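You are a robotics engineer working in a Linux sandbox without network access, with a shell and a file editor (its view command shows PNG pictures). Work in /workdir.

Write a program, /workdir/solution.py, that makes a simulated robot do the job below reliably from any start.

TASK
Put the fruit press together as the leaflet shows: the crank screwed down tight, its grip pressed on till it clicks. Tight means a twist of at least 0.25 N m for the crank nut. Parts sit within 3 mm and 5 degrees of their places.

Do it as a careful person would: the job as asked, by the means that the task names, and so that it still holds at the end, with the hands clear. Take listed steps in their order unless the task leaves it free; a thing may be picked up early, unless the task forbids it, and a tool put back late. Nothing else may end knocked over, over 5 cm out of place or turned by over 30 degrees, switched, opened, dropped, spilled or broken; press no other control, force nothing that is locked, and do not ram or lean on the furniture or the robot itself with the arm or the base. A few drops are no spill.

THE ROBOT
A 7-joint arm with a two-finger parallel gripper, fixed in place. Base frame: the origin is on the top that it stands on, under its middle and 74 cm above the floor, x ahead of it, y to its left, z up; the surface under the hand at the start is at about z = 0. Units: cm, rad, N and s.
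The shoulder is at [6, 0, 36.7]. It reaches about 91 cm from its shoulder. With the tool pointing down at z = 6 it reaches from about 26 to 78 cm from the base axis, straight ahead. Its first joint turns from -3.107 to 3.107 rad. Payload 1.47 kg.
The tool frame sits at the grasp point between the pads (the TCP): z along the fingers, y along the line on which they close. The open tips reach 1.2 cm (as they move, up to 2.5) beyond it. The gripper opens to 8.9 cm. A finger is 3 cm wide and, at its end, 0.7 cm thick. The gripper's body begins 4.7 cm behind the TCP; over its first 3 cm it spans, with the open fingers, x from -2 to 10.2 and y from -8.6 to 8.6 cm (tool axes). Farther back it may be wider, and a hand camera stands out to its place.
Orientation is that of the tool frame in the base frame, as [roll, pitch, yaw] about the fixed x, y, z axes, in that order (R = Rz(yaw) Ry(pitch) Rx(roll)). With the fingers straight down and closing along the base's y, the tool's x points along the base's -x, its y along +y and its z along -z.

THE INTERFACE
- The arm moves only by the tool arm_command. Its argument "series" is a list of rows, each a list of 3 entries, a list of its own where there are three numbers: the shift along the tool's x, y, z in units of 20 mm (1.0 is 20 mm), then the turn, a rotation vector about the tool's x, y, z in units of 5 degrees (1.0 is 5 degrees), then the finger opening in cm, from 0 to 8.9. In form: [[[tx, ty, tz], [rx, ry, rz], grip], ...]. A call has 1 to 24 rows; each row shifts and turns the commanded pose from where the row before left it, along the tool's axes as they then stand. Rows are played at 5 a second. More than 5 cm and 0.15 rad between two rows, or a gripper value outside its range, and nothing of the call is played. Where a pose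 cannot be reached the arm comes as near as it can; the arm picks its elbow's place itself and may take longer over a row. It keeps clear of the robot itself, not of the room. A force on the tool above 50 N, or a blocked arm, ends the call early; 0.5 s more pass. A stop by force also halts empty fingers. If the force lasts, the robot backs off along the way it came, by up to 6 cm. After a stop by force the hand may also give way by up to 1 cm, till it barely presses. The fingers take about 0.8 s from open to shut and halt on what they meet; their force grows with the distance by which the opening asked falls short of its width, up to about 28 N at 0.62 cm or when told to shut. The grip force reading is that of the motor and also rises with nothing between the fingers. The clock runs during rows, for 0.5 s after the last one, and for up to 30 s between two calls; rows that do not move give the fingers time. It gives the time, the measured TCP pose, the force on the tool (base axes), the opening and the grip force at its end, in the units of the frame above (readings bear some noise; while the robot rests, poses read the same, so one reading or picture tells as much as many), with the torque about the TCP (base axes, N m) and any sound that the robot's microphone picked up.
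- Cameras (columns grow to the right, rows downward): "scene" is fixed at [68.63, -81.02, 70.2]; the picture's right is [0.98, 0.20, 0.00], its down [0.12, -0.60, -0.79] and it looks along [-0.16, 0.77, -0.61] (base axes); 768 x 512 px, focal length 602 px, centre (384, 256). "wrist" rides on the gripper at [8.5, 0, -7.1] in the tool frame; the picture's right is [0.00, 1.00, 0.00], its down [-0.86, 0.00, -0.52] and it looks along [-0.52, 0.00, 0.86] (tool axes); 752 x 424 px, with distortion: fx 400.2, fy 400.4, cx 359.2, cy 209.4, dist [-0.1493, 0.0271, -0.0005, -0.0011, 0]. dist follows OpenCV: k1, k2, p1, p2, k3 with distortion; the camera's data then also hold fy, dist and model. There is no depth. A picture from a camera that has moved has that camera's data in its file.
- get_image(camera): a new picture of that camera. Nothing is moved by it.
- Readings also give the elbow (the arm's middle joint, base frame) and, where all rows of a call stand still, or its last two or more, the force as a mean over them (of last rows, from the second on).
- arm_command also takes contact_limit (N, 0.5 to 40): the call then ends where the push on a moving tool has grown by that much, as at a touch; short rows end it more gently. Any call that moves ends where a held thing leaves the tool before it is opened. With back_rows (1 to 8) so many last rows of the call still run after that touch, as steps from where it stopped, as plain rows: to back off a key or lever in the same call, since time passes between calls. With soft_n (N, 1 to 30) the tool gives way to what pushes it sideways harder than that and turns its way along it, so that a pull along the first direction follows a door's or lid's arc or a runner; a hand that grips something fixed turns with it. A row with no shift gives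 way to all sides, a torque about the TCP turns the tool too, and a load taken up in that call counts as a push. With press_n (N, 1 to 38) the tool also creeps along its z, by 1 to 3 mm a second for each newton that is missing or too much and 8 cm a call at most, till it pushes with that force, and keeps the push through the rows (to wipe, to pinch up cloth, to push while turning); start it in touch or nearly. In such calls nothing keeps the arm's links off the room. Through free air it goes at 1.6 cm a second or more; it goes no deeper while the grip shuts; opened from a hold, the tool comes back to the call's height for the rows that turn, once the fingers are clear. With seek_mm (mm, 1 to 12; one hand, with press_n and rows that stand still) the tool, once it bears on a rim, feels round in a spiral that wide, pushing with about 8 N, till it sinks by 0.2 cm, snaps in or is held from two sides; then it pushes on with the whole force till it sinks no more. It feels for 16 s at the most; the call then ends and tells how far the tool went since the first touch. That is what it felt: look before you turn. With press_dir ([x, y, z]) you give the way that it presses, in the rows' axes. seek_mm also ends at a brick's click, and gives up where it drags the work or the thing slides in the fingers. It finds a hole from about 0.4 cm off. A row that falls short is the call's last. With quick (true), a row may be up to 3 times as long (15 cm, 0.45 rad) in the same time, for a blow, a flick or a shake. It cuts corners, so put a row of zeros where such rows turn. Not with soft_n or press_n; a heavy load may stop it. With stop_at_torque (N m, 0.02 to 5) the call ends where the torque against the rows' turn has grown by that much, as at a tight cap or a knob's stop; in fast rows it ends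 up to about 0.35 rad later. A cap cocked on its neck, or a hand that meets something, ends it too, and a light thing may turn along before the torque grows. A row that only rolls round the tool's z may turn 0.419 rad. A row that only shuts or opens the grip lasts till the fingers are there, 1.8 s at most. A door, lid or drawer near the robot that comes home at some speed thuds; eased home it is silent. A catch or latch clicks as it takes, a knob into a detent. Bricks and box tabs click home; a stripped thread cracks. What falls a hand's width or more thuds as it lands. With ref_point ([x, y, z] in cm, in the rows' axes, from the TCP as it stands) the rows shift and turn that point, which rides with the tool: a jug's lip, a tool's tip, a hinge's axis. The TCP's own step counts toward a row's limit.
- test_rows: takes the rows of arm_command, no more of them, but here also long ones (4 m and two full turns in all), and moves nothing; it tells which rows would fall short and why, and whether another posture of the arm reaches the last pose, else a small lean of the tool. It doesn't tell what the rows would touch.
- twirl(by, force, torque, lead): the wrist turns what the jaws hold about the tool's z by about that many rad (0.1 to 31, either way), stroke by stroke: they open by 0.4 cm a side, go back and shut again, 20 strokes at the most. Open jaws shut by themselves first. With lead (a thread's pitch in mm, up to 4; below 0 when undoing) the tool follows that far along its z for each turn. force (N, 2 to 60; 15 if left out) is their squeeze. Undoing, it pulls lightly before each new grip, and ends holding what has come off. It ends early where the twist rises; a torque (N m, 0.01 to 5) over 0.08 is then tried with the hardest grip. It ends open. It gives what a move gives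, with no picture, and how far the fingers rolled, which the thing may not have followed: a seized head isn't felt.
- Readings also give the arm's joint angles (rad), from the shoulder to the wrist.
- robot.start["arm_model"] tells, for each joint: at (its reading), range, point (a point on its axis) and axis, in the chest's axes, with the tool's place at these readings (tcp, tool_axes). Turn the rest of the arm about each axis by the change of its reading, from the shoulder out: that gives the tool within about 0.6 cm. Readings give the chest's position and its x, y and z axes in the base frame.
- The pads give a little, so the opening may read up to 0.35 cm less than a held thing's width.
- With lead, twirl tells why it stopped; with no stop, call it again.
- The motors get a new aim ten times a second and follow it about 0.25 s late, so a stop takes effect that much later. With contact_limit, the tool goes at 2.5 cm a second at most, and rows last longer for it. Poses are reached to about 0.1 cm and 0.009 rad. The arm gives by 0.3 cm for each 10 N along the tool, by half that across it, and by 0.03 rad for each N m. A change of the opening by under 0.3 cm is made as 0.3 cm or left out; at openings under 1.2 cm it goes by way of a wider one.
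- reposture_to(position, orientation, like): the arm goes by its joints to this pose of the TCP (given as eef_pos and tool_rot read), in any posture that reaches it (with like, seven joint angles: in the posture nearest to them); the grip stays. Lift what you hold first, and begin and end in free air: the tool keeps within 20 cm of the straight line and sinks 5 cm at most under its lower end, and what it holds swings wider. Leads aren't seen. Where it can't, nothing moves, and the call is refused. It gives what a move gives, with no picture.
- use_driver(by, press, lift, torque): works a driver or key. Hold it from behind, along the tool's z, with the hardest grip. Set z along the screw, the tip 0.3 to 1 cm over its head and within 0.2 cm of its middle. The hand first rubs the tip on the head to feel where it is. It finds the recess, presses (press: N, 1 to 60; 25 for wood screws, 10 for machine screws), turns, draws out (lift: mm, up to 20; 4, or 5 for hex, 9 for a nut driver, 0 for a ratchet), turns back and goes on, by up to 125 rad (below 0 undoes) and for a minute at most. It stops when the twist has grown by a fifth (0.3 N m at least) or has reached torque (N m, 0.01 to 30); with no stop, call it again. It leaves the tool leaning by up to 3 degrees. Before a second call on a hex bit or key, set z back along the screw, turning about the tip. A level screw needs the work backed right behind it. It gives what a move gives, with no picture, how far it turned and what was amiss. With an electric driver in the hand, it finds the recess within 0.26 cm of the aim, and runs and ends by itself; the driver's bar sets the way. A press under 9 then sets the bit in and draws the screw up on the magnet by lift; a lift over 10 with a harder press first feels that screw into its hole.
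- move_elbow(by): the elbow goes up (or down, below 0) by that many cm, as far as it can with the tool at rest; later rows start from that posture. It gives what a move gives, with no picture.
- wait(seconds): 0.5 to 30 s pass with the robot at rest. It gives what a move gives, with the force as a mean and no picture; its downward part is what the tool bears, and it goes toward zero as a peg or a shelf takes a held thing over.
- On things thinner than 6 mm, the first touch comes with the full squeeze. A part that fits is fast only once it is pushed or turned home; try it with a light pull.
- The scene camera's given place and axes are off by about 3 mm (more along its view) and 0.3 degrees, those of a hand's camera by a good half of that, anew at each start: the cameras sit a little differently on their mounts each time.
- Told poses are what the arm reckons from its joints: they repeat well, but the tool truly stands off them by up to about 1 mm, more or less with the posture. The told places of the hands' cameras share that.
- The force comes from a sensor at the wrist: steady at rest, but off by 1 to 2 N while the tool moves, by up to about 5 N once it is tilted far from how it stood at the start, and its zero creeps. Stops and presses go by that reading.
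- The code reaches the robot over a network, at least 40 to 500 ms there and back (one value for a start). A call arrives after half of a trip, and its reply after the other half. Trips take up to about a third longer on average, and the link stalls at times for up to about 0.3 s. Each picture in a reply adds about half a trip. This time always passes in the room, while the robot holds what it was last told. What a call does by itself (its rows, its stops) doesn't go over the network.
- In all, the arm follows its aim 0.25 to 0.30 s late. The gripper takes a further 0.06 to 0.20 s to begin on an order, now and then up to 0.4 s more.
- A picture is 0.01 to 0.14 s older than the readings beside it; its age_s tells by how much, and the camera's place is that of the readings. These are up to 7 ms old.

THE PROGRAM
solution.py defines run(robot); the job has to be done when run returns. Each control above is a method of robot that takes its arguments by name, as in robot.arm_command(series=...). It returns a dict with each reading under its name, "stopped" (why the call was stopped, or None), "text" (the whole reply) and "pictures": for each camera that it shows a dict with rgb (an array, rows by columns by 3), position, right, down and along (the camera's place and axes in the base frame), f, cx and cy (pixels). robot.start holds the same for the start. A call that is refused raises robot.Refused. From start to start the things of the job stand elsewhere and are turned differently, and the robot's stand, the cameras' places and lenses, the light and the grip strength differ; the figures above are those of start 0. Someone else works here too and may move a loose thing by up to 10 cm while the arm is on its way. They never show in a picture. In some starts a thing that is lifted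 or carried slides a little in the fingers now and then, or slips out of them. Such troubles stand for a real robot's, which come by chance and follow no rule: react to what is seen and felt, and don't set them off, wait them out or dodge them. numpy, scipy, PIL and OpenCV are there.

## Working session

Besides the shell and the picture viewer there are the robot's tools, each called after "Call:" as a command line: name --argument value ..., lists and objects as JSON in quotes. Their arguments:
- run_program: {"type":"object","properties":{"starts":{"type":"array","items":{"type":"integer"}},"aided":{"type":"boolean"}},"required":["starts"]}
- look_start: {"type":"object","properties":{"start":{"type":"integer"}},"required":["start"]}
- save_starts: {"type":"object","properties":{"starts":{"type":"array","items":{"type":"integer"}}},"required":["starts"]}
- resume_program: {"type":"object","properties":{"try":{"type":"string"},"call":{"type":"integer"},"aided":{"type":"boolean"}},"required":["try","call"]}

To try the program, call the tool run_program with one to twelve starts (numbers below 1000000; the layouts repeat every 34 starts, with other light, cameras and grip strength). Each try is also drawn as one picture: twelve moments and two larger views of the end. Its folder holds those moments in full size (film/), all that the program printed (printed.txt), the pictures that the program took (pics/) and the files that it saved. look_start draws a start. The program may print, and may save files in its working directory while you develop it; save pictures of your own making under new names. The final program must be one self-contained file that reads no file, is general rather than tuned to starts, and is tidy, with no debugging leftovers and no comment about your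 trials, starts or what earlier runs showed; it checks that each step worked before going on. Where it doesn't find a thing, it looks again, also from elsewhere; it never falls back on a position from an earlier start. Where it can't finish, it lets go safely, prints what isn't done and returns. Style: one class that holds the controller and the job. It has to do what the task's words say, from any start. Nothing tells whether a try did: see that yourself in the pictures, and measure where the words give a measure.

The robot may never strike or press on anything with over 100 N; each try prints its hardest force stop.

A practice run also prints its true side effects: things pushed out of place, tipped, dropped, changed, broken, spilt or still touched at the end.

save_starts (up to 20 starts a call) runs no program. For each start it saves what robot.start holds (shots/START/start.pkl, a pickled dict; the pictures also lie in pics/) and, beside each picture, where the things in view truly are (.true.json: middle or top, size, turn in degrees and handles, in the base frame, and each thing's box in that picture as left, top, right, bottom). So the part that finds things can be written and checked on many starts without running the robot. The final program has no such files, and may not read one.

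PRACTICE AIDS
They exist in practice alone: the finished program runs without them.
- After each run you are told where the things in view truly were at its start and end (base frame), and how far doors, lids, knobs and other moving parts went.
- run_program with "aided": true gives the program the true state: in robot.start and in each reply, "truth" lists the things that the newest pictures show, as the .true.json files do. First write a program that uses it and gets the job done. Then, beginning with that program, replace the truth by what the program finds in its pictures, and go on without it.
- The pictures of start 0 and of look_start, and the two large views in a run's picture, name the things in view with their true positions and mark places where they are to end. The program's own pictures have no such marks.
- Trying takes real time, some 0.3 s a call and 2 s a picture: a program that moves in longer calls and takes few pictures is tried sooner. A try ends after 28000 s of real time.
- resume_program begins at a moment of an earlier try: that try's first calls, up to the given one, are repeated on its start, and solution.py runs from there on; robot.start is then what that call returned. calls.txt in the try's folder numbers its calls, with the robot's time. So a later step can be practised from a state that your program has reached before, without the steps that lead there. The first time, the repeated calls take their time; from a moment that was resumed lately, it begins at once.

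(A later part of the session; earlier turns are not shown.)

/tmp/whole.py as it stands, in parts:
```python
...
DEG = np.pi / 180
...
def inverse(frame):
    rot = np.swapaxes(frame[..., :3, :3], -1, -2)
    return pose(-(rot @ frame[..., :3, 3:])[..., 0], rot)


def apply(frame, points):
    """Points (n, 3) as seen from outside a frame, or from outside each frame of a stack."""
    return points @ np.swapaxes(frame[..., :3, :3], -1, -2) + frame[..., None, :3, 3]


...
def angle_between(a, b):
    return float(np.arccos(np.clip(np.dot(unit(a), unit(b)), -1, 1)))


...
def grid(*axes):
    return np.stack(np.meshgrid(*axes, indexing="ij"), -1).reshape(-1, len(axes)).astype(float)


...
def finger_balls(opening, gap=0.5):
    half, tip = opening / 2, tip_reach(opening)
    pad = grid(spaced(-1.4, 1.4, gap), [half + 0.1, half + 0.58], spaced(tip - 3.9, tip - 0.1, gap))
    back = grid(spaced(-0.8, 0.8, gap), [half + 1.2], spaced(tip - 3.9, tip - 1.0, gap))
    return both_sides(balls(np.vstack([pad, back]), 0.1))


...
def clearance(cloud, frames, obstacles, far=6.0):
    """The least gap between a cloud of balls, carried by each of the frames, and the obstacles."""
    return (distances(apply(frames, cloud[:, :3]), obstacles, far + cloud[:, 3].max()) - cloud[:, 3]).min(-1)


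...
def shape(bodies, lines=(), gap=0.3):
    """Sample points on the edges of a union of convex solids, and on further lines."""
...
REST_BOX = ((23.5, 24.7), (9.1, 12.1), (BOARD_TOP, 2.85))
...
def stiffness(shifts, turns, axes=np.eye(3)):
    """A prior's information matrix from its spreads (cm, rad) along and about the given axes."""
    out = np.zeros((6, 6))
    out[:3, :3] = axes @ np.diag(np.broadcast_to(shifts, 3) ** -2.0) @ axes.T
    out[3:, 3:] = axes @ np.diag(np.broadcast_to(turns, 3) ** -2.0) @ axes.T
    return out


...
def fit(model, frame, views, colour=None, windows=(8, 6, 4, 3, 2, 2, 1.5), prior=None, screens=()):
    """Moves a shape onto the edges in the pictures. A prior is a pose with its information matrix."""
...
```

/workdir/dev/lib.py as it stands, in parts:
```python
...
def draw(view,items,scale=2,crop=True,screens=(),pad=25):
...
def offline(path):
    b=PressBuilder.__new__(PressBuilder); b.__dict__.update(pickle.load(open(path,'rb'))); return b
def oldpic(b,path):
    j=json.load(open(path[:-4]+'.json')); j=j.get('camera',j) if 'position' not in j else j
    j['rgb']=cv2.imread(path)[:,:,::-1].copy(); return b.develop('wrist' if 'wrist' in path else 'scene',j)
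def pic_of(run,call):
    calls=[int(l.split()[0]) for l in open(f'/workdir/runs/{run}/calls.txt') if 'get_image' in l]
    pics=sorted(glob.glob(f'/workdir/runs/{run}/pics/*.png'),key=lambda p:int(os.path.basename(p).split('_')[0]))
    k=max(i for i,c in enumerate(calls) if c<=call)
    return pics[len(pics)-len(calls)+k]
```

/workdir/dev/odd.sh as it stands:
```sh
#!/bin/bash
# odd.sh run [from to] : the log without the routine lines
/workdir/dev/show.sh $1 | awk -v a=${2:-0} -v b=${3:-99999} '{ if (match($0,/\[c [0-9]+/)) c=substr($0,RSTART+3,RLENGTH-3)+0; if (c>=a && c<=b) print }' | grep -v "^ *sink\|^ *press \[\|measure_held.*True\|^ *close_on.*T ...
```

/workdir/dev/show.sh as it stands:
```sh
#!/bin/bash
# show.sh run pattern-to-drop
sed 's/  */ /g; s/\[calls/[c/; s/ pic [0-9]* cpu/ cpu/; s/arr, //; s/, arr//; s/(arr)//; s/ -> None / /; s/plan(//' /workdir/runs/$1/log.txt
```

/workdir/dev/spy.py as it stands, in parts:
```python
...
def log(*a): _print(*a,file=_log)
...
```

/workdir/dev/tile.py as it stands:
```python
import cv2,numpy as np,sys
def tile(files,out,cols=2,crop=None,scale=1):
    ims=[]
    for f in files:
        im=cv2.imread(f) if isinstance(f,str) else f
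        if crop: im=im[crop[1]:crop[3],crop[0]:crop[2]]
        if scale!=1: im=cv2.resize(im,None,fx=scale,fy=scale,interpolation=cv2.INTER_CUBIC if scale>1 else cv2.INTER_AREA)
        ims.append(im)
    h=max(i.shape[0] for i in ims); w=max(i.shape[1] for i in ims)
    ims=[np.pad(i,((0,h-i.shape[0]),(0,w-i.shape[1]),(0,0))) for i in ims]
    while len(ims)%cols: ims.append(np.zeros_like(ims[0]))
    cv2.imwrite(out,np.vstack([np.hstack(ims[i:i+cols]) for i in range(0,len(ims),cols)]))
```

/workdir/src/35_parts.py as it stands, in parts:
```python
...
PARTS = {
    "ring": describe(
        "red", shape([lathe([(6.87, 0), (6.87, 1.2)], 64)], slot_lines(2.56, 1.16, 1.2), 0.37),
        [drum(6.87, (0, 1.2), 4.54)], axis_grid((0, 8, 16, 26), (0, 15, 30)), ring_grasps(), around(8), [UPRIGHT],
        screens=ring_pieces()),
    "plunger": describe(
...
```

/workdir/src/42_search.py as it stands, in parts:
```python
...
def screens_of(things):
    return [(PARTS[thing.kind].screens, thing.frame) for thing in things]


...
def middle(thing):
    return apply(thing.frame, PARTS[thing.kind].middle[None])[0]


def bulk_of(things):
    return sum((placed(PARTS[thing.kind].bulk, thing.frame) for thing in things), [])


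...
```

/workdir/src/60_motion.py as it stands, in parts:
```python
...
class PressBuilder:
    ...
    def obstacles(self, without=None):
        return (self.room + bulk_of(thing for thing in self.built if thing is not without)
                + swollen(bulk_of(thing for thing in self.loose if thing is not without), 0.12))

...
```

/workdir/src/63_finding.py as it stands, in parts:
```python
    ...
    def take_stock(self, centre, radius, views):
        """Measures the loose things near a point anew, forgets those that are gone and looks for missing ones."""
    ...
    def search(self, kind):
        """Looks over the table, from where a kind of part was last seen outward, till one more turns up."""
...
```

```bash
cd /workdir; dev/odd.sh 029_start6 | head -150
```

```text
=== STEP 0 call 0 clock 0
=== STEP 1 call 30 clock 43.3
=== STEP 2 call 55 clock 84.3
 take(stave g133 w1.0 c1.5 tilt 28/28 open 3.2/3.2)) -> True [c 62-71] 
fit_part(stave, 1.50) -> True [c 56-85] 
 take(stave g128 w1.0 c1.6 tilt 20/20 open 3.2/3.2)) -> True [c 94-105] 
fit_part(stave, 1.50) -> True [c 86-119] 
 take(stave g81 w3.3 c3.5 tilt 40/50 open 5.5/5.5)) -> True [c 126-137] 
 call 149 arm_command {'seek_mm': 4, 'press_n': 6} F [0.7 0.6 0.4] M [-0.07 0.04 0.09] w 3.29 | stopped in row 3: it sank and bears again, or is held from two sides | ['t
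fit_part(stave, 1.50) -> True [c 120-152] 
 call 168 arm_command {'contact_limit': 15} F [ 1.4 -0.1 -0.1] M [0.03 0.17 0.04] w 2.42 | stopped in row 6: the held thing left the tool | []
 measure_held() -> False [c 170-169] nothing held
 take(stave g105 w3.3 c3.1 tilt 33/40 open 5.5/5.5)) -> False [c 161-169] 
 search(stave) [c 170-178] 
 take(stave g105 w3.3 c3.3 tilt 32/40 open 5.5/5.5)) -> True [c 188-199] 
fit_part(stave, 1.50) -> True [c 153-212] 
review() -> True [c 213-222] 
=== STEP 3 call 222 clock 360.3
 plan_transfer(stave[-35.16 -0.26 2.89] t90 q0.87) [c 230-229] 
 plan_transfer(stave[-35.13 7.35 1.88] t91 q0.89) [c 230-229] 
 plan_transfer(stave[-35.16 -0.26 2.89] t90 q0.87) [c 230-229] 
 plan_transfer(stave[-35.16 -0.26 2.89] t90 q0.87) [c 230-229] 
 plan_transfer(stave[-35.13 7.35 1.88] t91 q0.89) [c 230-229] 
 plan_transfer(stave[-35.13 7.35 1.88] t91 q0.89) [c 230-229] 
 plan_slide(stave[-35.16 -0.26 2.89] t90 q0.87) -> touch(tilt 0 shift [-1.41 -1.41 0. ]) [c 230-229] 
 slide(stave[-36.6 -1.58 2.89] t90 q0.87) -> True [c 230-240] 
 plan_transfer(stave[-36.48 -1.48 2.91] t90 q0.77) [c 253-252] 
 take(stave g65 w3.3 c4.0 tilt 30/60 open 5.5/5.5)) -> True [c 253-263] 
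 set_down(1.50) -> True [c 264-275] 
 take(stave g157 w1.0 c1.5 tilt 20/20 open 3.2/3.2)) -> True [c 284-294] 
fit_part(stave, 1.50) -> True [c 223-309] 
 take(stave g87 w3.3 c4.1 tilt 40/50 open 4.7/5.5)) -> True [c 316-326] 
fit_part(stave, 1.50) -> True [c 310-340] 
 plan_transfer(stave[-20.39 -0.21 1.91] t90 q0.94) [c 351-350] 
 plan_transfer(stave[-20.39 -0.21 1.91] t90 q0.94) [c 351-350] 
 plan_transfer(stave[-20.39 -0.21 1.91] t90 q0.94) [c 351-350] 
 plan_slide(stave[-20.39 -0.21 1.91] t90 q0.94) -> touch(tilt 0 shift [-1.34 -3.23 0. ]) [c 351-350] 
 slide(stave[-21.88 -3.33 1.91] t90 q0.94) -> True [c 351-360] 
 take(stave g59 w3.3 c3.7 tilt 30/60 open 5.5/5.5)) -> True [c 373-383] 
 call 394 arm_command {'seek_mm': 4, 'press_n': 6} F [ 2.9 -2.3 4.4] M [-0.09 -0.12 0.12] w 3.33 | None | ['the tool went since the first touch: [0.05, 0.03, -0.14]']
fit_part(stave, 1.50) -> True [c 341-397] 
 plan_transfer(stave[-35.08 7.4 1.96] t90 q0.92) [c 409-408] 
 plan_transfer(stave[-35.08 7.4 1.96] t90 q0.92) [c 409-408] 
 plan_transfer(stave[-35.08 7.4 1.96] t90 q0.92) [c 409-408] 
 plan_slide(stave[-35.08 7.4 1.96] t90 q0.92) -> touch(tilt 20 shift [-3.23 1.34 0. ]) [c 409-408] 
 slide(stave[-38.34 8.86 1.96] t90 q0.92) -> True [c 409-416] 
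 plan_slide(stave[-38.35 8.8 1.94] t90 q0.84) -> touch(tilt 20 shift [-0.92 0.38 0. ]) [c 427-426] 
 slide(stave[-39.33 9.22 1.94] t90 q0.84) -> True [c 427-434] 
 take(stave g111 w3.3 c4.3 tilt 50/40 open 5.5/5.5)) -> True [c 445-455] 
fit_part(stave, 1.50) -> True [c 398-469] 
review() -> True [c 470-482] 
=== STEP 4 call 482 clock 816.9
 measure_held() -> False [c 502-502] q0.00 w2.20 moved [0. 0. 0.] [0. 0. 0.]
 take(ring g8 w2.6 c3.4 tilt 18/18 open 4.8/4.8)) -> False [c 493-502] 
 measure_held() -> False [c 503-503] q0.00 w2.20 moved [0. 0. 0.] [0. 0. 0.]
 call 504 reposture_to {} F [ 1. -0.3 -0.9] M [ 0.07 0.16 -0.02] w 1.75 | the held thing left the tool | []
 posture off 504 [-1.14 -0.47 -0.14 2.57 -0.19 1.17 0.41] [-0.56 -0.3 -0.06 2.74 -0.24 0.97 -0.46]
 TRAVEL FAILED 504 [-0.56 -0.3 -0.06 2.74 -0.24 0.97 -0.46] [-1.71 -0.64 -0.23 2.39 -0.14 1.38 1.27] the held thing left the tool; the commanded pose i
 lay_down() [c 504-504] 
 search(ring) [c 505-513] 
 take(ring g20 w2.6 c3.4 tilt 18/18 open 4.8/4.8)) -> True [c 520-529] 
fit_part(ring, 1.50) -> True [c 483-542] 
=== STEP 5 call 542 clock 907.4
 take(plunger g5 w3.2 c2.0 tilt 35/35 open 5.4/5.4)) -> True [c 550-559] 
 give_way([ 1.6 0.8 -1.7], [-0.02 0.18 0.14]) [c 572-574] at [0.01 0.01 5.04] F [ 5.6 1.8 -0.5]
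 give_way([ 1.6 0.8 -1.7], [-0.02 0.18 0.14]) [c 576-578] at [ 0. -0.11 5.01] F [ 1.5 0.3 -1.8]
fit_part(plunger, 16.00) -> True [c 543-582] 
=== STEP 6 call 582 clock 968.9
 take(spacer g2 w4.8 c1.4 tilt 17/15 open 7.0/7.0)) -> True [c 595-606] 
 call 617 arm_command {'seek_mm': 4, 'press_n': 6} F [ 0.1 -0.6 0.2] M [ 0.08 0.05 -0.03] w 4.72 | stopped in row 3: it sank and bears again, or is held from two sides | 
fit_part(spacer, 4.80) -> True [c 583-620] 
=== STEP 7 call 620 clock 1035.6
 take(washer g0 w3.4 c0.8 tilt 2/0 open 5.6/5.6)) -> True [c 629-641] 
 give_way([ 0.9 0.2 -1.6], [-0.02 0.12 0. ]) [c 652-654] at [ 0.14 -0.05 19.16] F [0.7 0.6 0.1]
fit_part(washer, 1.80) -> True [c 621-658] 
=== STEP 8 call 658 clock 1093.5
 take(nut g40 w1.1 c3.9 tilt 5/90 open 3.2/3.2)) -> True [c 667-677] 
 start_thread(False) -> True [c 686-693] 
fit_part(nut, 0.00, ) -> True [c 659-704] 
 call 792 arm_command {'stop_at_torque': 0.07} F [ 0.8 0.1 -0.4] M [0. 0.11 0.01] w 3.43 | stopped in row 21: the torque grew by the amount asked | []
 push_round(nut[-1.08 1.62 22. ] t0 q1.00) -> True [c 792-793] 
 tighten(nut[ 0.43 1.82 22.03] t0 q1.00) -> True [c 799-828] 
screw_down() -> True [c 705-836] 
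=== STEP 9 call 836 clock 1446.8
take(grip g19 w2.6 c2.3 tilt 40/40 open 4.8/4.8)) -> True [c 849-860] 
put_grip [c 861-871] 
 call 895 arm_command {'press_n': np.float64(21.5)} F [-4.1 0.9 20.6] M [0.1 0.5 0.05] w 0.0 | None | ['heard: snap']
press_on(grip[-0.65 6.2 24.67] t0 q0.83, [47.29 -4.01 26.77], 38) [c 884-896] 
=== STEP 10 call 909 clock 1559.9
 tighten(nut[ 0.8 1.73 22.11] t0 q1.00) -> True [c 918-940] 
screw_down() -> True [c 910-948] 
=== STEP 11 call 948 clock 1613.5
review() -> True [c 949-957] 
=== STEP 12 call 957 clock 1623.9
END 958 1628.6 ['stave', 'stave', 'stave', 'stave', 'stave', 'stave', 'stave', 'stave', 'ring', 'plunger', 'spacer', 'washer', 'nut', 'grip']
```

```bash
cd /workdir; dev/odd.sh 029_start0 | head -220
```

```text
=== STEP 0 call 0 clock 0
=== STEP 1 call 32 clock 47.4
=== STEP 2 call 52 clock 80.6
 take(stave g59 w3.3 c3.1 tilt 30/60 open 5.5/5.5)) -> True [c 60-72] 
 seen_in False 1 [ 0.07 0.14 -0.25] [-0.33 0.02 1.1 ] q0.88
fit_part(stave, 1.50) -> True [c 53-93] 
 call 110 arm_command {} F [-0.1 -0.4 -0.2] M [ 0.04 -0.01 0.03] w 2.41 | stopped in row 5: the held thing left the tool | []
 measure_held() -> False [c 111-110] nothing held
 take(stave g59 w3.3 c4.3 tilt 30/60 open 4.7/5.5)) -> False [c 100-110] 
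 search(stave) [c 111-121] 
 take(stave g83 w3.3 c3.2 tilt 24/50 open 5.5/5.5)) -> True [c 127-138] 
fit_part(stave, 1.50) -> True [c 94-153] 
 take(stave g81 w3.3 c3.2 tilt 22/50 open 5.5/5.5)) -> True [c 163-173] 
 call 184 arm_command {'seek_mm': 4, 'press_n': 6} F [0.7 1.1 5. ] M [-0.07 -0.07 0.13] w 3.33 | None | ['the tool went since the first touch: [-0.14, -0.51, -0.19]']
fit_part(stave, 1.50) -> True [c 154-187] 
 take(stave g81 w3.3 c3.9 tilt 32/50 open 5.5/5.5)) -> True [c 195-206] 
fit_part(stave, 1.50) -> True [c 188-221] 
review() -> True [c 222-233] 
=== STEP 3 call 233 clock 415.0
 plan_transfer(stave[-23.81 -0.5 1.95] t90 q0.91) [c 240-239] 
 plan_transfer(stave[-21.03 7.53 1.97] t90 q0.82) [c 240-239] 
 take(stave g81 w3.3 c4.7 tilt 40/50 open 4.1/5.5)) -> True [c 240-253] 
 set_down(1.50) -> True [c 254-266] 
 take(stave g156 w1.0 c1.3 tilt 21/20 open 3.2/3.2)) -> True [c 273-282] 
fit_part(stave, 1.50) -> True [c 234-297] 
 plan_transfer(stave[-21.03 7.55 1.91] t90 q0.78) [c 306-305] 
 plan_transfer(stave[-21.03 7.55 1.91] t90 q0.78) [c 306-305] 
 plan_transfer(stave[-21.03 7.55 1.91] t90 q0.78) [c 306-305] 
 plan_slide(stave[-21.03 7.55 1.91] t90 q0.78) -> touch(tilt 0 shift [-18. -0. 0.]) [c 306-305] 
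 slide(stave[-39.04 7.51 1.91] t90 q0.78) -> True [c 306-316] 
 take(stave g65 w3.3 c4.4 tilt 30/60 open 5.5/5.5)) -> True [c 324-335] 
fit_part(stave, 1.50) -> True [c 298-351] 
 take(stave g56 w3.3 c3.9 tilt 30/60 open 5.5/5.5)) -> True [c 366-375] 
fit_part(stave, 1.50) -> True [c 352-390] 
 search(stave) [c 391-414] 
 search(stave) [c 425-454] 
 search(stave) [c 469-492] 
 search(stave) [c 504-584] 
 search(stave) [c 597-616] 
 search(stave) [c 628-663] 
 search(stave) [c 676-816] 
 take(stave g57 w3.3 c3.2 tilt 30/60 open 5.5/5.5)) -> True [c 823-834] 
 seen_in False 1 [-0.02 0.11 -0.28] [-0.68 -0.06 -0.28] q0.72
fit_part(stave, 1.50) -> True [c 391-856] 
review() -> True [c 857-867] 
=== STEP 4 call 867 clock 1393.7
 close_on(2.58) -> False [c 881-882] 
 take(ring g33 w2.6 c3.4 tilt 18/18 open 4.8/4.8)) -> False [c 876-884] 
 take(ring g33 w2.6 c3.4 tilt 18/18 open 4.8/4.8)) -> True [c 895-905] 
fit_part(ring, 1.50) -> True [c 868-918] 
=== STEP 5 call 918 clock 1477.4
 take(plunger g5 w3.2 c1.7 tilt 35/35 open 5.4/5.4)) -> True [c 926-936] 
fit_part(plunger, 16.00) -> True [c 919-952] 
=== STEP 6 call 952 clock 1532.0
 take(spacer g0 w4.8 c0.9 tilt 0/0 open 7.0/7.0)) -> True [c 961-970] 
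fit_part(spacer, 4.80) -> True [c 953-985] 
=== STEP 7 call 985 clock 1591.0
 take(washer g2 w3.4 c1.4 tilt 11/10 open 5.6/5.6)) -> True [c 992-1001] 
 seen_in False 1 [-0.24 0.1 -0.22] [ 0.69 1.41 -0.06] q0.81
fit_part(washer, 1.80) -> True [c 986-1020] 
=== STEP 8 call 1020 clock 1644.9
 close_on(1.05) -> False [c 1032-1033] 
 take(nut g41 w1.1 c4.8 tilt 6/90 open 2.5/3.2)) -> False [c 1028-1035] 
 close_on(1.05) -> False [c 1055-1056] 
 take(nut g25 w1.1 c5.4 tilt 6/90 open 2.5/3.2)) -> False [c 1046-1058] 
 plan_slide(nut[27.85 10.08 2.8 ] t89 q0.76) -> touch(tilt 20 shift [ 1.34 -3.23 0. ]) [c 1070-1069] 
 slide(nut[29.29 6.95 2.8 ] t89 q0.76) -> True [c 1070-1080] 
 take(nut g25 w1.1 c5.0 tilt 6/90 open 3.2/3.2)) -> True [c 1091-1104] 
 start_thread(False) -> True [c 1113-1120] 
fit_part(nut, 0.00, ) -> True [c 1021-1129] 
 call 1170 arm_command {'stop_at_torque': 0.07} F [-0.1 -0.5 0.2] M [ 0.07 -0.02 -0.01] w 3.43 | stopped in row 19: the torque grew by the amount asked | []
 push_round(nut[-1.44 -1.23 22.66] t0 q1.00) -> True [c 1170-1171] 
 tighten(nut[-1.38 1.25 22.67] t0 q1.00) -> False [c 1177-1223] 
 call 1278 arm_command {'stop_at_torque': 0.07} F [-0.5 -0.7 0.9] M [ 0.11 -0.07 -0.02] w 3.56 | stopped in row 20: the torque grew by the amount asked | []
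 push_round(nut[ 1.37 1.27 22. ] t0 q1.00) -> True [c 1278-1279] 
 tighten(nut[ 1.84 -0.12 22.03] t0 q1.00) -> True [c 1285-1312] 
screw_down() -> True [c 1130-1320] 
=== STEP 9 call 1320 clock 2187.4
plan_transfer(grip[-26.88 -8.36 2.63] t80 q0.90) [c 1335-1334] 
plan_transfer(grip[-26.88 -8.36 2.63] t80 q0.90) [c 1335-1334] 
plan_transfer(grip[-26.88 -8.36 2.63] t80 q0.90) [c 1335-1334] 
 plan_slide(grip[-26.88 -8.36 2.63] t80 q0.90) -> touch(tilt 20 shift [6.36 6.36 0. ]) [c 1335-1334] 
slide(grip[-20.37 -2.14 2.63] t80 q0.90) -> True [c 1335-1342] 
plan_transfer(grip[-26.91 -8.3 2.51] t78 q0.84) [c 1363-1362] 
plan_transfer(grip[-26.91 -8.3 2.51] t78 q0.84) [c 1363-1362] 
plan_transfer(grip[-26.91 -8.3 2.51] t78 q0.84) [c 1363-1362] 
 plan_slide(grip[-26.91 -8.3 2.51] t78 q0.84) -> touch(tilt 20 shift [6.36 6.36 0. ]) [c 1363-1362] 
slide(grip[-20.63 -1.98 2.51] t78 q0.84) -> True [c 1363-1370] 
plan_transfer(grip[-26.85 -8.3 2.65] t80 q0.91) [c 1391-1390] 
plan_transfer(grip[-26.85 -8.3 2.65] t80 q0.91) [c 1391-1390] 
plan_transfer(grip[-26.85 -8.3 2.65] t80 q0.91) [c 1391-1390] 
 plan_slide(grip[-26.85 -8.3 2.65] t80 q0.91) -> touch(tilt 20 shift [16.63 -6.89 0. ]) [c 1391-1390] 
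slide(grip[-10.17 -15.22 2.65] t80 q0.91) -> True [c 1391-1399] 
search(grip) [c 1425-1438] 
take(grip g10 w2.6 c7.3 tilt 28/110 open 4.8/4.8)) -> True [c 1445-1456] 
put_grip [c 1457-1468] 
 call 1494 arm_command {'press_n': np.float64(18.2)} F [-4.5 -0.8 17.8] M [0.01 0.27 0. ] w 0.0 | None | ['heard: snap']
press_on(grip[ 5.76 2.15 24.63] t0 q0.86, [47.94 -2.56 26.73], 38) [c 1484-1495] 
=== STEP 10 call 1508 clock 2526.8
 tighten(nut[ 1.82 -0.25 22.12] t0 q1.00) -> True [c 1516-1537] 
screw_down() -> True [c 1509-1545] 
=== STEP 11 call 1545 clock 2576.3
review() -> True [c 1546-1555] 
=== STEP 12 call 1555 clock 2589.1
END 1556 2593.9 ['stave', 'stave', 'stave', 'stave', 'stave', 'stave', 'stave', 'stave', 'ring', 'plunger', 'spacer', 'washer', 'nut', 'grip']
```

```bash
cd /workdir; dev/show.sh 029_start0 | awk '{ if (match($0,/\[c [0-9]+/)) c=substr($0,RSTART+3,RLENGTH-3)+0; if (c>=388 && c<=835) print }' | cut -c1-150 | head -90; ls runs/029_start0 | head -80
```

```text
 let_go(5.68) -> stave[-5.51 0.05 10.16] t0 q1.00 [c 388-389 cpu 0] 
 seen_in True 1 [ 0.03 0.08 -0.13] [ 0.93 -0.13 -0.17] q0.96
 confirm(stave[-5.48 -0. 10.17] t0 q0.96) -> True [c 390-390 cpu 0] 
 inspect([38.53 3.8 10.05], 17, 31, 3) [c 391-404 cpu 2] 
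 inspect([36.7 -5.65 2. ], 17, 31, 3) [c 405-414 cpu 2] 
 search(stave) [c 391-414 cpu 4] 
 inspect([46.28 1.37 11.06], 12, 25, 3) [c 415-424 cpu 1] 
 put_aside() [c 425-424 cpu 0] 
 inspect([46.53 1.43 10.8 ], 17, 31, 3) [c 425-434 cpu 2] 
 inspect([49.44 7.06 2. ], 17, 31, 3) [c 435-442 cpu 2] 
 inspect([36.7 -5.65 2. ], 17, 31, 3) [c 443-454 cpu 2] 
 search(stave) [c 425-454 cpu 6] 
 inspect([38.36 1.85 11.14], 12, 25, 3) [c 455-468 cpu 2] 
 put_aside() [c 469-468 cpu 0] 
 inspect([38.32 2.11 11.24], 17, 31, 3) [c 469-479 cpu 1] 
 inspect([36.7 -5.65 2. ], 17, 31, 3) [c 480-492 cpu 2] 
 search(stave) [c 469-492 cpu 4] 
 inspect([38.57 -2.53 10.55], 12, 25, 3) [c 493-503 cpu 2] 
 put_aside() [c 504-503 cpu 0] 
 inspect([38.42 -2.68 10.58], 17, 31, 3) [c 504-515 cpu 1] 
 inspect([36.7 -5.65 2. ], 17, 31, 3) [c 516-526 cpu 2] 
 inspect([49.44 7.06 2. ], 17, 31, 3) [c 527-538 cpu 3] 
 inspect([23.98 7.09 2. ], 17, 31, 3) [c 539-550 cpu 2] 
 inspect([ 49.42 -18.39 2. ], 17, 31, 3) [c 551-562 cpu 1] 
 inspect([ 23.96 -18.37 2. ], 17, 31, 3) [c 563-571 cpu 1] 
 inspect([36.72 19.8 2. ], 17, 31, 3) [c 572-584 cpu 1] 
 search(stave) [c 504-584 cpu 12] 
 inspect([42.81 4.39 11.15], 12, 25, 3) [c 585-596 cpu 2] 
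 put_aside() [c 597-596 cpu 0] 
 inspect([42.67 4.39 11.25], 17, 31, 3) [c 597-607 cpu 1] 
 inspect([49.44 7.06 2. ], 17, 31, 3) [c 608-616 cpu 2] 
 search(stave) [c 597-616 cpu 3] 
 inspect([38.47 1.68 10.74], 12, 25, 3) [c 617-627 cpu 1] 
 put_aside() [c 628-627 cpu 0] 
 inspect([38.49 1.72 10.65], 17, 31, 3) [c 628-639 cpu 1] 
 inspect([36.7 -5.65 2. ], 17, 31, 3) [c 640-651 cpu 2] 
 inspect([49.44 7.06 2. ], 17, 31, 3) [c 652-663 cpu 2] 
 search(stave) [c 628-663 cpu 5] 
 inspect([38.16 1.45 10.5 ], 12, 25, 3) [c 664-675 cpu 1] 
 put_aside() [c 676-675 cpu 0] 
 inspect([38.3 1.81 10.63], 17, 31, 3) [c 676-684 cpu 1] 
 inspect([36.7 -5.65 2. ], 17, 31, 3) [c 685-696 cpu 2] 
 inspect([49.44 7.06 2. ], 17, 31, 3) [c 697-708 cpu 3] 
 inspect([23.98 7.09 2. ], 17, 31, 3) [c 709-721 cpu 2] 
 inspect([36.72 19.8 2. ], 17, 31, 3) [c 722-730 cpu 1] 
 inspect([ 49.42 -18.39 2. ], 17, 31, 3) [c 731-742 cpu 1] 
 inspect([ 23.96 -18.37 2. ], 17, 31, 3) [c 743-752 cpu 1] 
 inspect([62.16 -5.67 2. ], 17, 31, 3) [c 753-763 cpu 1] 
 inspect([62.18 19.78 2. ], 17, 31, 3) [c 764-774 cpu 0] 
 inspect([49.46 32.52 2. ], 17, 31, 3) [c 775-791 cpu 0] 
 inspect([ 36.68 -31.11 2. ], 17, 31, 3) [c 792-805 cpu 0] 
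 inspect([24.01 32.54 2. ], 17, 31, 3) [c 806-816 cpu 1] 
 search(stave) [c 676-816 cpu 13] 
 inspect([24.76 49.87 0.52], 12, 25, 2) [c 817-822 cpu 0] 
 plan_transfer(stave[-47.81 22.81 0.6 ] t90 q0.76) -> stave g57 w3.3 c3.2 tilt 30/60 open 5.5/5.5) [c 823-822 cpu 0] 
 sight(stave[-47.81 22.81 0.6 ] t90 q0.76) -> [ 0.01 -0.03 -0.15] [c 828-828 cpu 0] 
 close_on(3.30) -> True [c 829-831 cpu 0] 
 measure_held() -> True [c 834-834 cpu 0] q0.97 w3.27 moved [0.05 0.02 0.08] [-0.29 -0.45 0.31]
 take(stave g57 w3.3 c3.2 tilt 30/60 open 5.5/5.5)) -> True [c 823-834 cpu 0] 
 bring_over(2.30) -> visit(tilt 60 open 5.6) [c 835-841 cpu 1] 
fit_part(stave, 1.50) -> True [c 391-856 cpu 58] 
calls.txt
film
film.png
log.txt
pics
printed.txt
solution.py
state_c_grip_1326.pkl
state_c_grip_1349.pkl
state_c_grip_1377.pkl
state_c_grip_1407.pkl
state_c_grip_1424.pkl
state_c_grip_1477.pkl
state_c_grip_1501.pkl
state_c_nut_1020.pkl
state_c_nut_1035.pkl
state_c_nut_1058.pkl
state_c_nut_1080.pkl
state_c_plunger_918.pkl
state_c_ring_867.pkl
state_c_ring_884.pkl
state_c_spacer_952.pkl
state_c_stave_110.pkl
state_c_stave_153.pkl
state_c_stave_187.pkl
state_c_stave_233.pkl
state_c_stave_266.pkl
state_c_stave_297.pkl
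state_c_stave_316.pkl
state_c_stave_351.pkl
state_c_stave_390.pkl
state_c_stave_424.pkl
state_c_stave_468.pkl
state_c_stave_503.pkl
state_c_stave_52.pkl
state_c_stave_596.pkl
state_c_stave_627.pkl
state_c_stave_675.pkl
state_c_stave_93.pkl
state_c_washer_985.pkl
state_end_1556.pkl
state_s0_0.pkl
state_s10_1508.pkl
state_s11_1545.pkl
state_s12_1555.pkl
state_s1_32.pkl
state_s2_52.pkl
state_s3_233.pkl
state_s4_867.pkl
state_s5_918.pkl
state_s6_952.pkl
state_s7_985.pkl
state_s8_1020.pkl
state_s9_1320.pkl
```

```bash
cd /workdir; cat > dev/t13.py <<'E'
exec(open('/workdir/dev/lib.py').read())
run='029_start0'
calls=[int(l.split()[0]) for l in open(f'/workdir/runs/{run}/calls.txt') if 'get_image' in l]
def views_of(b,lo,hi): return [oldpic(b,pic_of(run,c)) for c in calls if lo<=c<=hi]
for lo,hi,centre,r in ((406,416,(36.7,-5.65,2),17),(444,456,(36.7,-5.65,2),17),(481,494,(36.7,-5.65,2),17),(609,618,(49.44,7.06,2),17),(807,818,(24,32.5,2),17)):
    b=offline(f'/workdir/runs/{run}/state_c_stave_390.pkl')
    V=views_of(b,lo,hi); n=len(b.loose); b.take_stock(np.array(centre),r,V)
    print(lo,len(V),[(t.kind,apply(inverse(b.board),middle(t)[None])[0],round(t.quality,2)) for t in b.loose if t.kind=='stave'])
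    if lo==444:
        t=[t for t in b.loose if t.kind=='stave']
        if t: cv2.imwrite('dev/a.png',np.hstack([cv2.resize(draw(v,[(PARTS['stave'].shape,t[0].frame)],screens=screens_of(b.built),pad=60),(420,420)) for v in V]))
E
python3 dev/t13.py; grep -n "get_image" runs/029_start0/calls.txt | awk '$1+0>0' | sed -n '60,75p'
```

```text
406 3 []
444 3 []
481 3 []
609 4 []
807 4 [('stave', array([-47.802,  22.788,   0.481]), np.float64(0.76))]
260:260 461.6 s get_image
269:269 476.5 s get_image
272:272 480.4 s get_image
276:276 486.9 s get_image
282:282 496.1 s get_image
287:287 502.3 s get_image
290:290 506.9 s get_image
297:297 519.1 s get_image
301:301 523.5 s get_image
305:305 528.9 s get_image
319:319 570.0 s get_image
323:323 576.7 s get_image
329:329 590.9 s get_image
335:335 601.4 s get_image
341:341 609.9 s get_image
344:344 614.8 s get_image
```

```bash
cd /workdir; ls runs/029_start0/pics | head -8; ls runs/029_start0/pics | wc -l; grep "inspect" runs/029_start0/log.txt | sed -n '15,32p'; grep -c get_image runs/029_start0/calls.txt; tail -3 runs/029_start0/calls.txt; grep END runs/029_start0/log.txt
```

```text
000_scene.json
000_scene.png
000_wrist.json
000_wrist.png
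006_wrist.json
006_wrist.png
007_scene.json
007_scene.png
644
  inspect([36.7  -5.65  2.  ], 17, 31, 3) -> None [calls 405-414 pic 90 cpu 2] 
 inspect([46.28  1.37 11.06], 12, 25, 3) -> None [calls 415-424 pic 93 cpu 1] 
  inspect([46.53  1.43 10.8 ], 17, 31, 3) -> None [calls 425-434 pic 96 cpu 2] 
  inspect([49.44  7.06  2.  ], 17, 31, 3) -> None [calls 435-442 pic 99 cpu 2] 
  inspect([36.7  -5.65  2.  ], 17, 31, 3) -> None [calls 443-454 pic 102 cpu 2] 
 inspect([38.36  1.85 11.14], 12, 25, 3) -> None [calls 455-468 pic 105 cpu 2] 
  inspect([38.32  2.11 11.24], 17, 31, 3) -> None [calls 469-479 pic 108 cpu 1] 
  inspect([36.7  -5.65  2.  ], 17, 31, 3) -> None [calls 480-492 pic 111 cpu 2] 
 inspect([38.57 -2.53 10.55], 12, 25, 3) -> None [calls 493-503 pic 114 cpu 2] 
  inspect([38.42 -2.68 10.58], 17, 31, 3) -> None [calls 504-515 pic 117 cpu 1] 
  inspect([36.7  -5.65  2.  ], 17, 31, 3) -> None [calls 516-526 pic 120 cpu 2] 
  inspect([49.44  7.06  2.  ], 17, 31, 3) -> None [calls 527-538 pic 123 cpu 3] 
  inspect([23.98  7.09  2.  ], 17, 31, 3) -> None [calls 539-550 pic 126 cpu 2] 
  inspect([ 49.42 -18.39   2.  ], 17, 31, 3) -> None [calls 551-562 pic 129 cpu 1] 
  inspect([ 23.96 -18.37   2.  ], 17, 31, 3) -> None [calls 563-571 pic 132 cpu 1] 
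  inspect([36.72 19.8   2.  ], 17, 31, 3) -> None [calls 572-584 pic 135 cpu 1] 
 inspect([42.81  4.39 11.15], 12, 25, 3) -> None [calls 585-596 pic 138 cpu 2] 
  inspect([42.67  4.39 11.25], 17, 31, 3) -> None [calls 597-607 pic 141 cpu 1] 
320
1554 2589.1 s reposture_to
1555 2589.2 s get_image
1556 2593.9 s arm_command
END 1556 2593.9 ['stave', 'stave', 'stave', 'stave', 'stave', 'stave', 'stave', 'stave', 'ring', 'plunger', 'spacer', 'washer', 'nut', 'grip']
```

```bash
cd /workdir; cat >> dev/lib.py <<'E'
def views_in(b,run,lo,hi):
    P=sorted((int(os.path.basename(p).split('_')[0]),p) for p in glob.glob(f'/workdir/runs/{run}/pics/*.png'))
    return [oldpic(b,p) for c,p in P if lo<=c<=hi]
def onb(b,t): return '%s%s t%.0f q%.2f'%(t.kind,apply(inverse(b.board),middle(t)[None])[0].round(1),angle_between(t.frame[:3,2],Z)/DEG,t.quality)
E
cat > dev/t13.py <<'E'
exec(open('/workdir/dev/lib.py').read())
run='029_start0'; ims=[]
for lo,hi,centre,r in ((405,414,(36.7,-5.65,2),17),(443,454,(36.7,-5.65,2),17),(480,492,(36.7,-5.65,2),17),(572,584,(36.7,19.8,2),17),(608,616,(49.44,7.06,2),17),(652,663,(49.44,7.06,2),17),(806,816,(24,32.5,2),17)):
    b=offline(f'/workdir/runs/{run}/state_c_stave_390.pkl')
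    V=views_in(b,run,lo,hi); n=len(b.loose); b.take_stock(np.array(centre),r,V)
    t=[t for t in b.loose if t.kind=='stave']
    print(lo,len(V),[onb(b,x) for x in t])
    if t and len(ims)<3: ims.append(np.hstack([cv2.resize(draw(v,[(PARTS['stave'].shape,t[0].frame)],screens=screens_of(b.built),pad=60),(380,380)) for v in V[:3]]))
if ims: cv2.imwrite('dev/a.png',np.vstack(ims))
E
python3 dev/t13.py
```

```text
405 3 []
443 2 []
480 4 []
572 3 []
608 2 []
652 3 []
806 4 []
```

```bash
cd /workdir; ls runs/029_start0/pics | grep png | sort -n | sed -n '1,14p;85,100p' | tr '\n' ' '; echo; grep get_image runs/029_start0/calls.txt | awk '{print $1}' | sed -n '1,12p;83,98p' | tr '\n' ' '; echo;  grep "inspect" runs/029_start0/log.txt | sed -n '1,15p'; sed -n 1,5p runs/029_start0/calls.txt
```

```text
000_scene.png 000_wrist.png 006_wrist.png 007_scene.png 009_wrist.png 014_wrist.png 019_wrist.png 024_wrist.png 030_wrist.png 039_wrist.png 042_wrist.png 045_wrist.png 048_wrist.png 052_wrist.png 434_wrist.png 441_wrist.png 446_wrist.png 450_wrist.png 455_wrist.png 457_wrist.png 462_wrist.png 466_wrist.png 469_wrist.png 473_wrist.png 476_wrist.png 478_wrist.png 483_wrist.png 487_wrist.png 489_wrist.png 492_wrist.png 
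5 6 8 12 16 20 25 32 34 37 39 42 383 390 395 399 404 406 410 414 417 421 424 426 431 434 436 439 
inspect([ 63.56 -18.4    2.  ], 27, 38, 3) -> None [calls 33-39 pic 11 cpu 8] 
inspect([26.82 21.23  2.  ], 29, 38, 4) -> None [calls 40-52 pic 15 cpu 13] 
 inspect([19.34 35.3   1.95], 12, 25, 2) -> None [calls 53-59 pic 17 cpu 1] 
 inspect([25.57 15.64  1.95], 12, 25, 2) -> None [calls 94-99 pic 26 cpu 2] 
  inspect([24.24 16.18  2.  ], 17, 31, 3) -> None [calls 111-121 pic 30 cpu 4] 
 inspect([25.85 27.21  3.31], 12, 25, 2) -> None [calls 122-126 pic 32 cpu 2] 
 inspect([28.54 23.84  3.45], 12, 25, 2) -> None [calls 154-162 pic 39 cpu 2] 
 inspect([32.   20.4   3.33], 12, 25, 2) -> None [calls 188-194 pic 46 cpu 1] 
 inspect([25.18 16.49  1.93], 12, 25, 2) -> None [calls 234-239 pic 56 cpu 1] 
 inspect([28.34 19.7   6.81], 12, 25, 2) -> None [calls 267-272 pic 62 cpu 1] 
 inspect([32.82 20.2   1.97], 12, 25, 2) -> None [calls 298-305 pic 69 cpu 1] 
 inspect([41.91 18.1   1.92], 12, 25, 2) -> None [calls 317-323 pic 71 cpu 1] 
 inspect([20.09 32.93  1.91], 14, 25, 3) -> None [calls 352-365 pic 79 cpu 1] 
  inspect([38.53  3.8  10.05], 17, 31, 3) -> None [calls 391-404 pic 87 cpu 2] 
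  inspect([36.7  -5.65  2.  ], 17, 31, 3) -> None [calls 405-414 pic 90 cpu 2] 
1 1.5 s arm_command
2 3.4 s reposture_to
3 5.1 s reposture_to
4 6.7 s reposture_to
5 6.8 s get_image
```

```bash
cd /workdir; python3 - <<'E'
s=open('dev/lib.py').read()
a=s.index('def views_in'); b=s.index('def onb')
s=s[:a]+'''def views_in(b,run,last,n):
    P=sorted(glob.glob(f'/workdir/runs/{run}/pics/*.png'),key=lambda p:int(os.path.basename(p).split('_')[0]))
    P=[p for p in P if not os.path.basename(p).startswith('000_')]
    return [oldpic(b,p) for p in P[last-n:last]]
'''+s[b:]
open('dev/lib.py','w').write(s)
E
cat > dev/t13.py <<'E'
exec(open('/workdir/dev/lib.py').read())
import re
run='029_start0'; ims=[]
for l in open(f'runs/{run}/log.txt'):
    m=re.search(r'inspect\(\[(.*?)\], (\d+), (\d+), (\d+)\).*calls (\d+)-(\d+) pic (\d+)',l)
    if not m or not 390<int(m[5])<817: continue
    b=offline(f'/workdir/runs/{run}/state_c_stave_390.pkl')
    V=views_in(b,run,int(m[7]),int(m[4])); b.take_stock(np.array(m[1].split(),float),int(m[2]),V)
    t=[t for t in b.loose if t.kind=='stave']
    print(m[5],m[1],m[3],[onb(b,x) for x in t])
    if t and len(ims)<3: ims.append(np.hstack([cv2.resize(draw(v,[(PARTS['stave'].shape,t[0].frame)],screens=screens_of(b.built),pad=60),(380,380)) for v in V[:3]]))
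if ims: cv2.imwrite('dev/a.png',np.vstack(ims))
E
python3 dev/t13.py
```

```text
391 38.53  3.8  10.05 31 []
405 36.7  -5.65  2.   31 []
415 46.28  1.37 11.06 25 []
425 46.53  1.43 10.8  31 []
435 49.44  7.06  2.   31 []
443 36.7  -5.65  2.   31 []
455 38.36  1.85 11.14 25 []
469 38.32  2.11 11.24 31 []
480 36.7  -5.65  2.   31 []
493 38.57 -2.53 10.55 25 []
504 38.42 -2.68 10.58 31 []
516 36.7  -5.65  2.   31 []
527 49.44  7.06  2.   31 []
539 23.98  7.09  2.   31 []
551  49.42 -18.39   2.   31 []
563  23.96 -18.37   2.   31 ['stave[ 0.1 -4.7 10.9] t1 q0.56']
572 36.72 19.8   2.   31 ['stave[-2.7  3.4 11.2] t0 q0.57']
585 42.81  4.39 11.15 25 []
597 42.67  4.39 11.25 31 []
608 49.44  7.06  2.   31 ['stave[-4.  -1.4 10.8] t2 q0.57']
617 38.47  1.68 10.74 25 []
628 38.49  1.72 10.65 31 []
640 36.7  -5.65  2.   31 []
652 49.44  7.06  2.   31 []
664 38.16  1.45 10.5  25 []
676 38.3   1.81 10.63 31 []
685 36.7  -5.65  2.   31 ['stave[-3.9 -1.4 11.4] t8 q0.52']
697 49.44  7.06  2.   31 []
709 23.98  7.09  2.   31 []
722 36.72 19.8   2.   31 []
731  49.42 -18.39   2.   31 []
743  23.96 -18.37   2.   31 []
753 62.16 -5.67  2.   31 []
764 62.18 19.78  2.   31 []
775 49.46 32.52  2.   31 []
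792  36.68 -31.11   2.   31 []
806 24.01 32.54  2.   31 ['stave[-47.6  22.4   0.7] t90 q0.71']
```

```bash
cd /workdir; grep -n "" runs/029_start0/log.txt | awk '{ if (match($0,/\[calls [0-9]+/)) c=substr($0,RSTART+7,RLENGTH-7)+0; if ((c>=868 && c<=905)||(c>=1021&&c<=1104)) print }' | sed 's/  */ /g' | cut -c1-190; sed -n '876,885p;1028,1036p' runs/029_start0/calls.txt
```

```text
249:put_aside() -> None [calls 868-867 pic 207 cpu 0] 
250: inspect([ 52.53 -22.9 2.06], 12, 25, 2) -> None [calls 868-875 pic 209 cpu 0] 
251: plan_transfer(ring[23.41 -8.98 2.03] t0 q0.90, arr) -> plan(ring g33 w2.6 c3.4 tilt 18/18 open 4.8/4.8) [calls 876-875 pic 209 cpu 2] 
252: sight(ring[23.41 -8.98 2.03] t0 q0.90) -> [-0.04 0.04 -0.07] [calls 880-880 pic 210 cpu 0] 
253: close_on(arr, 2.58) -> False [calls 881-882 pic 210 cpu 0] 
254: take(plan(ring g33 w2.6 c3.4 tilt 18/18 open 4.8/4.8)) -> False [calls 876-884 pic 210 cpu 0] 
255: put_aside() -> None [calls 885-884 pic 210 cpu 0] 
256: inspect([ 52.54 -22.91 2.04], 14, 25, 3) -> None [calls 885-894 pic 213 cpu 1] 
257: plan_transfer(ring[24.54 -4.27 2.03] t0 q0.94, arr) -> plan(ring g33 w2.6 c3.4 tilt 18/18 open 4.8/4.8) [calls 895-894 pic 213 cpu 2] 
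258: sight(ring[24.54 -4.27 2.03] t0 q0.94) -> [ 0.04 0.03 -0.05] [calls 899-899 pic 214 cpu 0] 
259: close_on(arr, 2.58) -> True [calls 900-902 pic 214 cpu 0] 
260: measure_held() -> True [calls 905-905 pic 215 cpu 0] q0.96 w2.61 moved [ 0.11 -0. -0.01] [-0.36 -0.03 -0.03]
261: take(plan(ring g33 w2.6 c3.4 tilt 18/18 open 4.8/4.8)) -> True [calls 895-905 pic 215 cpu 0] 
273:fit_part(ring, arr, 1.50) -> True [calls 868-918 pic 218 cpu 6] 
274:=== STEP 5 call 918 clock 1477.4
339:put_aside() -> None [calls 1021-1020 pic 241 cpu 0] 
340: inspect([ 69.15 -12.63 2.74], 12, 25, 2) -> None [calls 1021-1027 pic 243 cpu 0] 
341: plan_transfer(nut[27.91 10.06 2.61] t90 q0.75, arr) -> plan(nut g41 w1.1 c4.8 tilt 6/90 open 2.5/3.2) [calls 1028-1027 pic 243 cpu 1] 
342: sight(nut[27.91 10.06 2.61] t90 q0.75) -> [ 0.09 0.1 -0.04] [calls 1031-1031 pic 244 cpu 0] 
343: close_on(arr, 1.05) -> False [calls 1032-1033 pic 244 cpu 0] 
344: take(plan(nut g41 w1.1 c4.8 tilt 6/90 open 2.5/3.2)) -> False [calls 1028-1035 pic 244 cpu 0] 
345: put_aside() -> None [calls 1036-1035 pic 244 cpu 0] 
346: inspect([ 69.2 -12.64 2.62], 14, 25, 3) -> None [calls 1036-1045 pic 247 cpu 0] 
347: plan_transfer(nut[27.94 10.03 2.73] t90 q0.73, arr) -> plan(nut g25 w1.1 c5.4 tilt 6/90 open 2.5/3.2) [calls 1046-1045 pic 247 cpu 2] 
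348: sight(nut[27.94 10.03 2.73] t90 q0.73) -> [ 0.01 0.03 -0.08] [calls 1054-1054 pic 248 cpu 0] 
349: close_on(arr, 1.05) -> False [calls 1055-1056 pic 248 cpu 0] 
350: take(plan(nut g25 w1.1 c5.4 tilt 6/90 open 2.5/3.2)) -> False [calls 1046-1058 pic 248 cpu 0] 
351: put_aside() -> None [calls 1059-1058 pic 248 cpu 0] 
352: inspect([ 69.2 -12.69 2.74], 14, 25, 3) -> None [calls 1059-1069 pic 251 cpu 0] 
353: plan_slide(nut[27.85 10.08 2.8 ] t89 q0.76) -> touch(tilt 20 shift [ 1.34 -3.23 0. ]) [calls 1070-1069 pic 251 cpu 1] 
354: touch(touch(tilt 20 shift [ 1.34 -3.23 0. ])) -> [-0.1 -0.6 0.3] [calls 1070-1077 pic 251 cpu 0] 
355: call 1078 arm_command {'press_n': 4} F [-1.9 -1.1 4.8] M [0.04 0.05 0. ] w 0.0 | None | []
356: call 1079 arm_command {'contact_limit': 14, 'press_n': 4} F [ 0.4 -1.5 4.1] M [0.08 0.06 0.04] w 0.0 | None | []
357: slide(nut[29.29 6.95 2.8 ] t89 q0.76) -> True [calls 1070-1080 pic 251 cpu 1] 
358: put_aside() -> None [calls 1081-1080 pic 251 cpu 0] 
359: inspect([ 67.97 -15.82 2.8 ], 14, 25, 3) -> None [calls 1081-1090 pic 254 cpu 0] 
360: plan_transfer(nut[29.35 6.86 2.69] t90 q0.73, arr) -> plan(nut g25 w1.1 c5.0 tilt 6/90 open 3.2/3.2) [calls 1091-1090 pic 254 cpu 1] 
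361: sight(nut[29.35 6.86 2.69] t90 q0.73) -> [0.01 0.05 0.02] [calls 1098-1098 pic 255 cpu 0] 
362: close_on(arr, 1.05) -> True [calls 1099-1101 pic 255 cpu 0] 
363: measure_held() -> True [calls 1104-1104 pic 256 cpu 0] q0.85 w1.09 moved [ 0.03 -0.01 0.01] [0.06 0.3 0.37]
364: take(plan(nut g25 w1.1 c5.0 tilt 6/90 open 3.2/3.2)) -> True [calls 1091-1104 pic 256 cpu 0] 
374:fit_part(nut, arr, 0.00, <bound method PressBuilder.put_nut of <<run_path>.PressBuilder object at 0x7f1352511a90>>) -> True [calls 1021-1129 pic 260 cpu 8] 
375: crank True 1 [-0.02 -0.05 20.79] yaw -150 call 1134
876 1408.9 s arm_command
877 1410.6 s reposture_to
878 1412.2 s reposture_to
879 1416.8 s arm_command
880 1416.9 s get_image
881 1419.7 s arm_command
882 1420.8 s arm_command
883 1421.7 s arm_command
884 1424.3 s arm_command
885 1425.8 s arm_command
1028 1655.1 s arm_command
1029 1656.6 s reposture_to
1030 1661.2 s arm_command
1031 1661.3 s get_image
1032 1664.1 s arm_command
1033 1665.8 s arm_command
1034 1666.7 s arm_command
1035 1669.3 s arm_command
1036 1670.6 s arm_command
```

```bash
cd /workdir; cat > dev/t14.py <<'E'
exec(open('/workdir/dev/lib.py').read())
run='029_start0'
b=offline(f'/workdir/runs/{run}/state_c_nut_1035.pkl')
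t=[t for t in b.loose if t.kind=='nut'][0]
V=views_in(b,run,247,4)
print(onb(b,t)); f=inverse(b.board)@t.frame; print(f)
cv2.imwrite('dev/a.png',np.vstack([np.hstack([cv2.resize(draw(v,[(PARTS['nut'].shape,t.frame),],pad=50,scale=3),(560,420)) for v in V[k:k+2]]) for k in (0,2)]))
p=PARTS['nut']
for g in (41,25):
    tool=f@p.grasps[g]; print(g,tool, clearance(finger_balls(2.5),t.frame@p.grasps[g],b.obstacles(t)), clearance(finger_balls(2.5),t.frame@p.grasps[g],bulk_of([t])))
E
python3 dev/t14.py
```

```text
nut[27.9 10.1  2.6] t90 q0.75
[[-0.03  -0.012  0.999 25.724]
 [ 0.994  0.103  0.031  8.119]
 [-0.104  0.995  0.008  2.788]
 [ 0.     0.     0.     1.   ]]
41 [[-0.031  0.999  0.005 27.513]
 [ 0.994  0.031  0.106 11.564]
 [ 0.105  0.008 -0.994  4.181]
 [ 0.     0.     0.     1.   ]] 0.13925764865489385 0.5154893959548447
25 [[ 0.03  -0.999  0.012 27.503]
 [-0.994 -0.031 -0.103 11.94 ]
 [ 0.104 -0.008 -0.995  4.008]
 [ 0.     0.     0.     1.   ]] -0.028461098862719775 0.6249510849051348
```

View /workdir/dev/a.png

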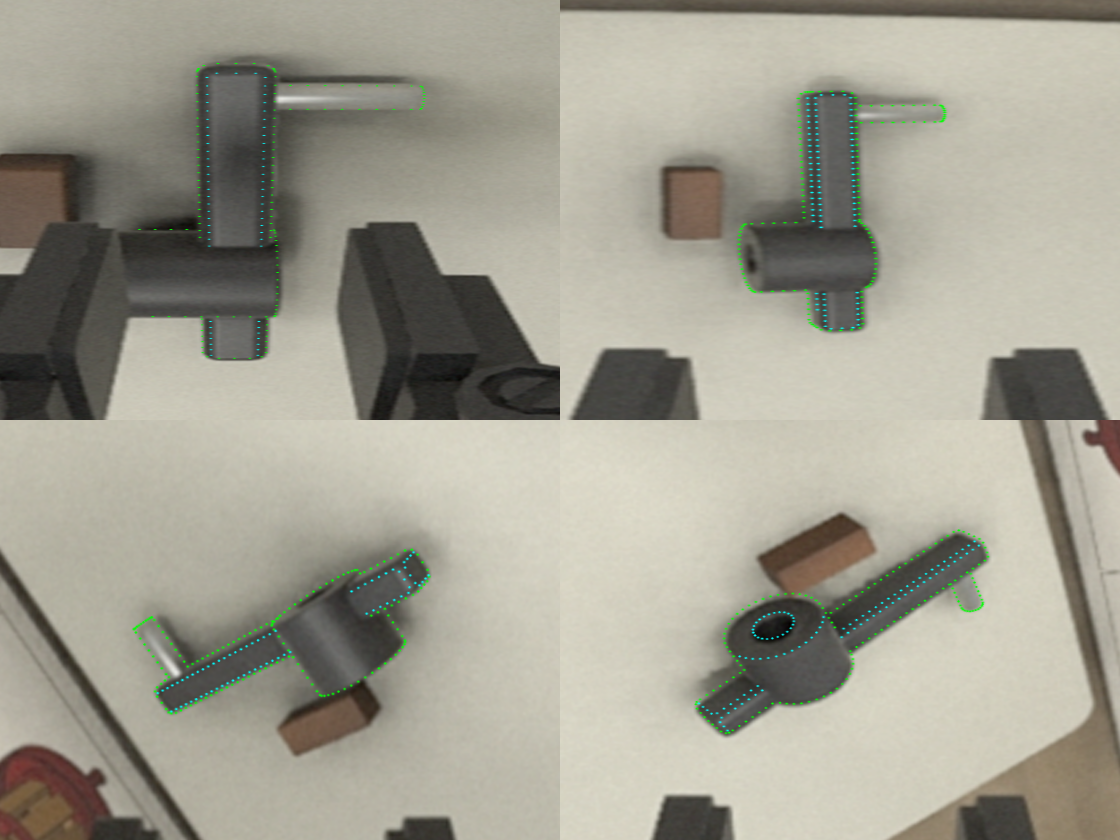

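```bash
cd /workdir; cat > dev/t14.py <<'E'
exec(open('/workdir/dev/lib.py').read())
run='029_start0'
b=offline(f'/workdir/runs/{run}/state_c_nut_1035.pkl')
t=[t for t in b.loose if t.kind=='nut'][0]
V=views_in(b,run,247,4)
R=shape([grid(*REST_BOX)],gap=.15)
for v in V: v.screens=[v.hand]
cv2.imwrite('dev/a.png',np.vstack([np.hstack([cv2.resize(draw(v,[(R,b.board),],pad=30,scale=4),(480,420)) for v in V[k:k+2]]) for k in (0,2)]))
f=fit(R,b.board,V[1:],prior=(b.board,stiffness(1,1e-4))); print((inverse(b.board)@f)[:3,3])
E
python3 dev/t14.py
```

```text
[ 0.388 -0.119 -0.059]
```

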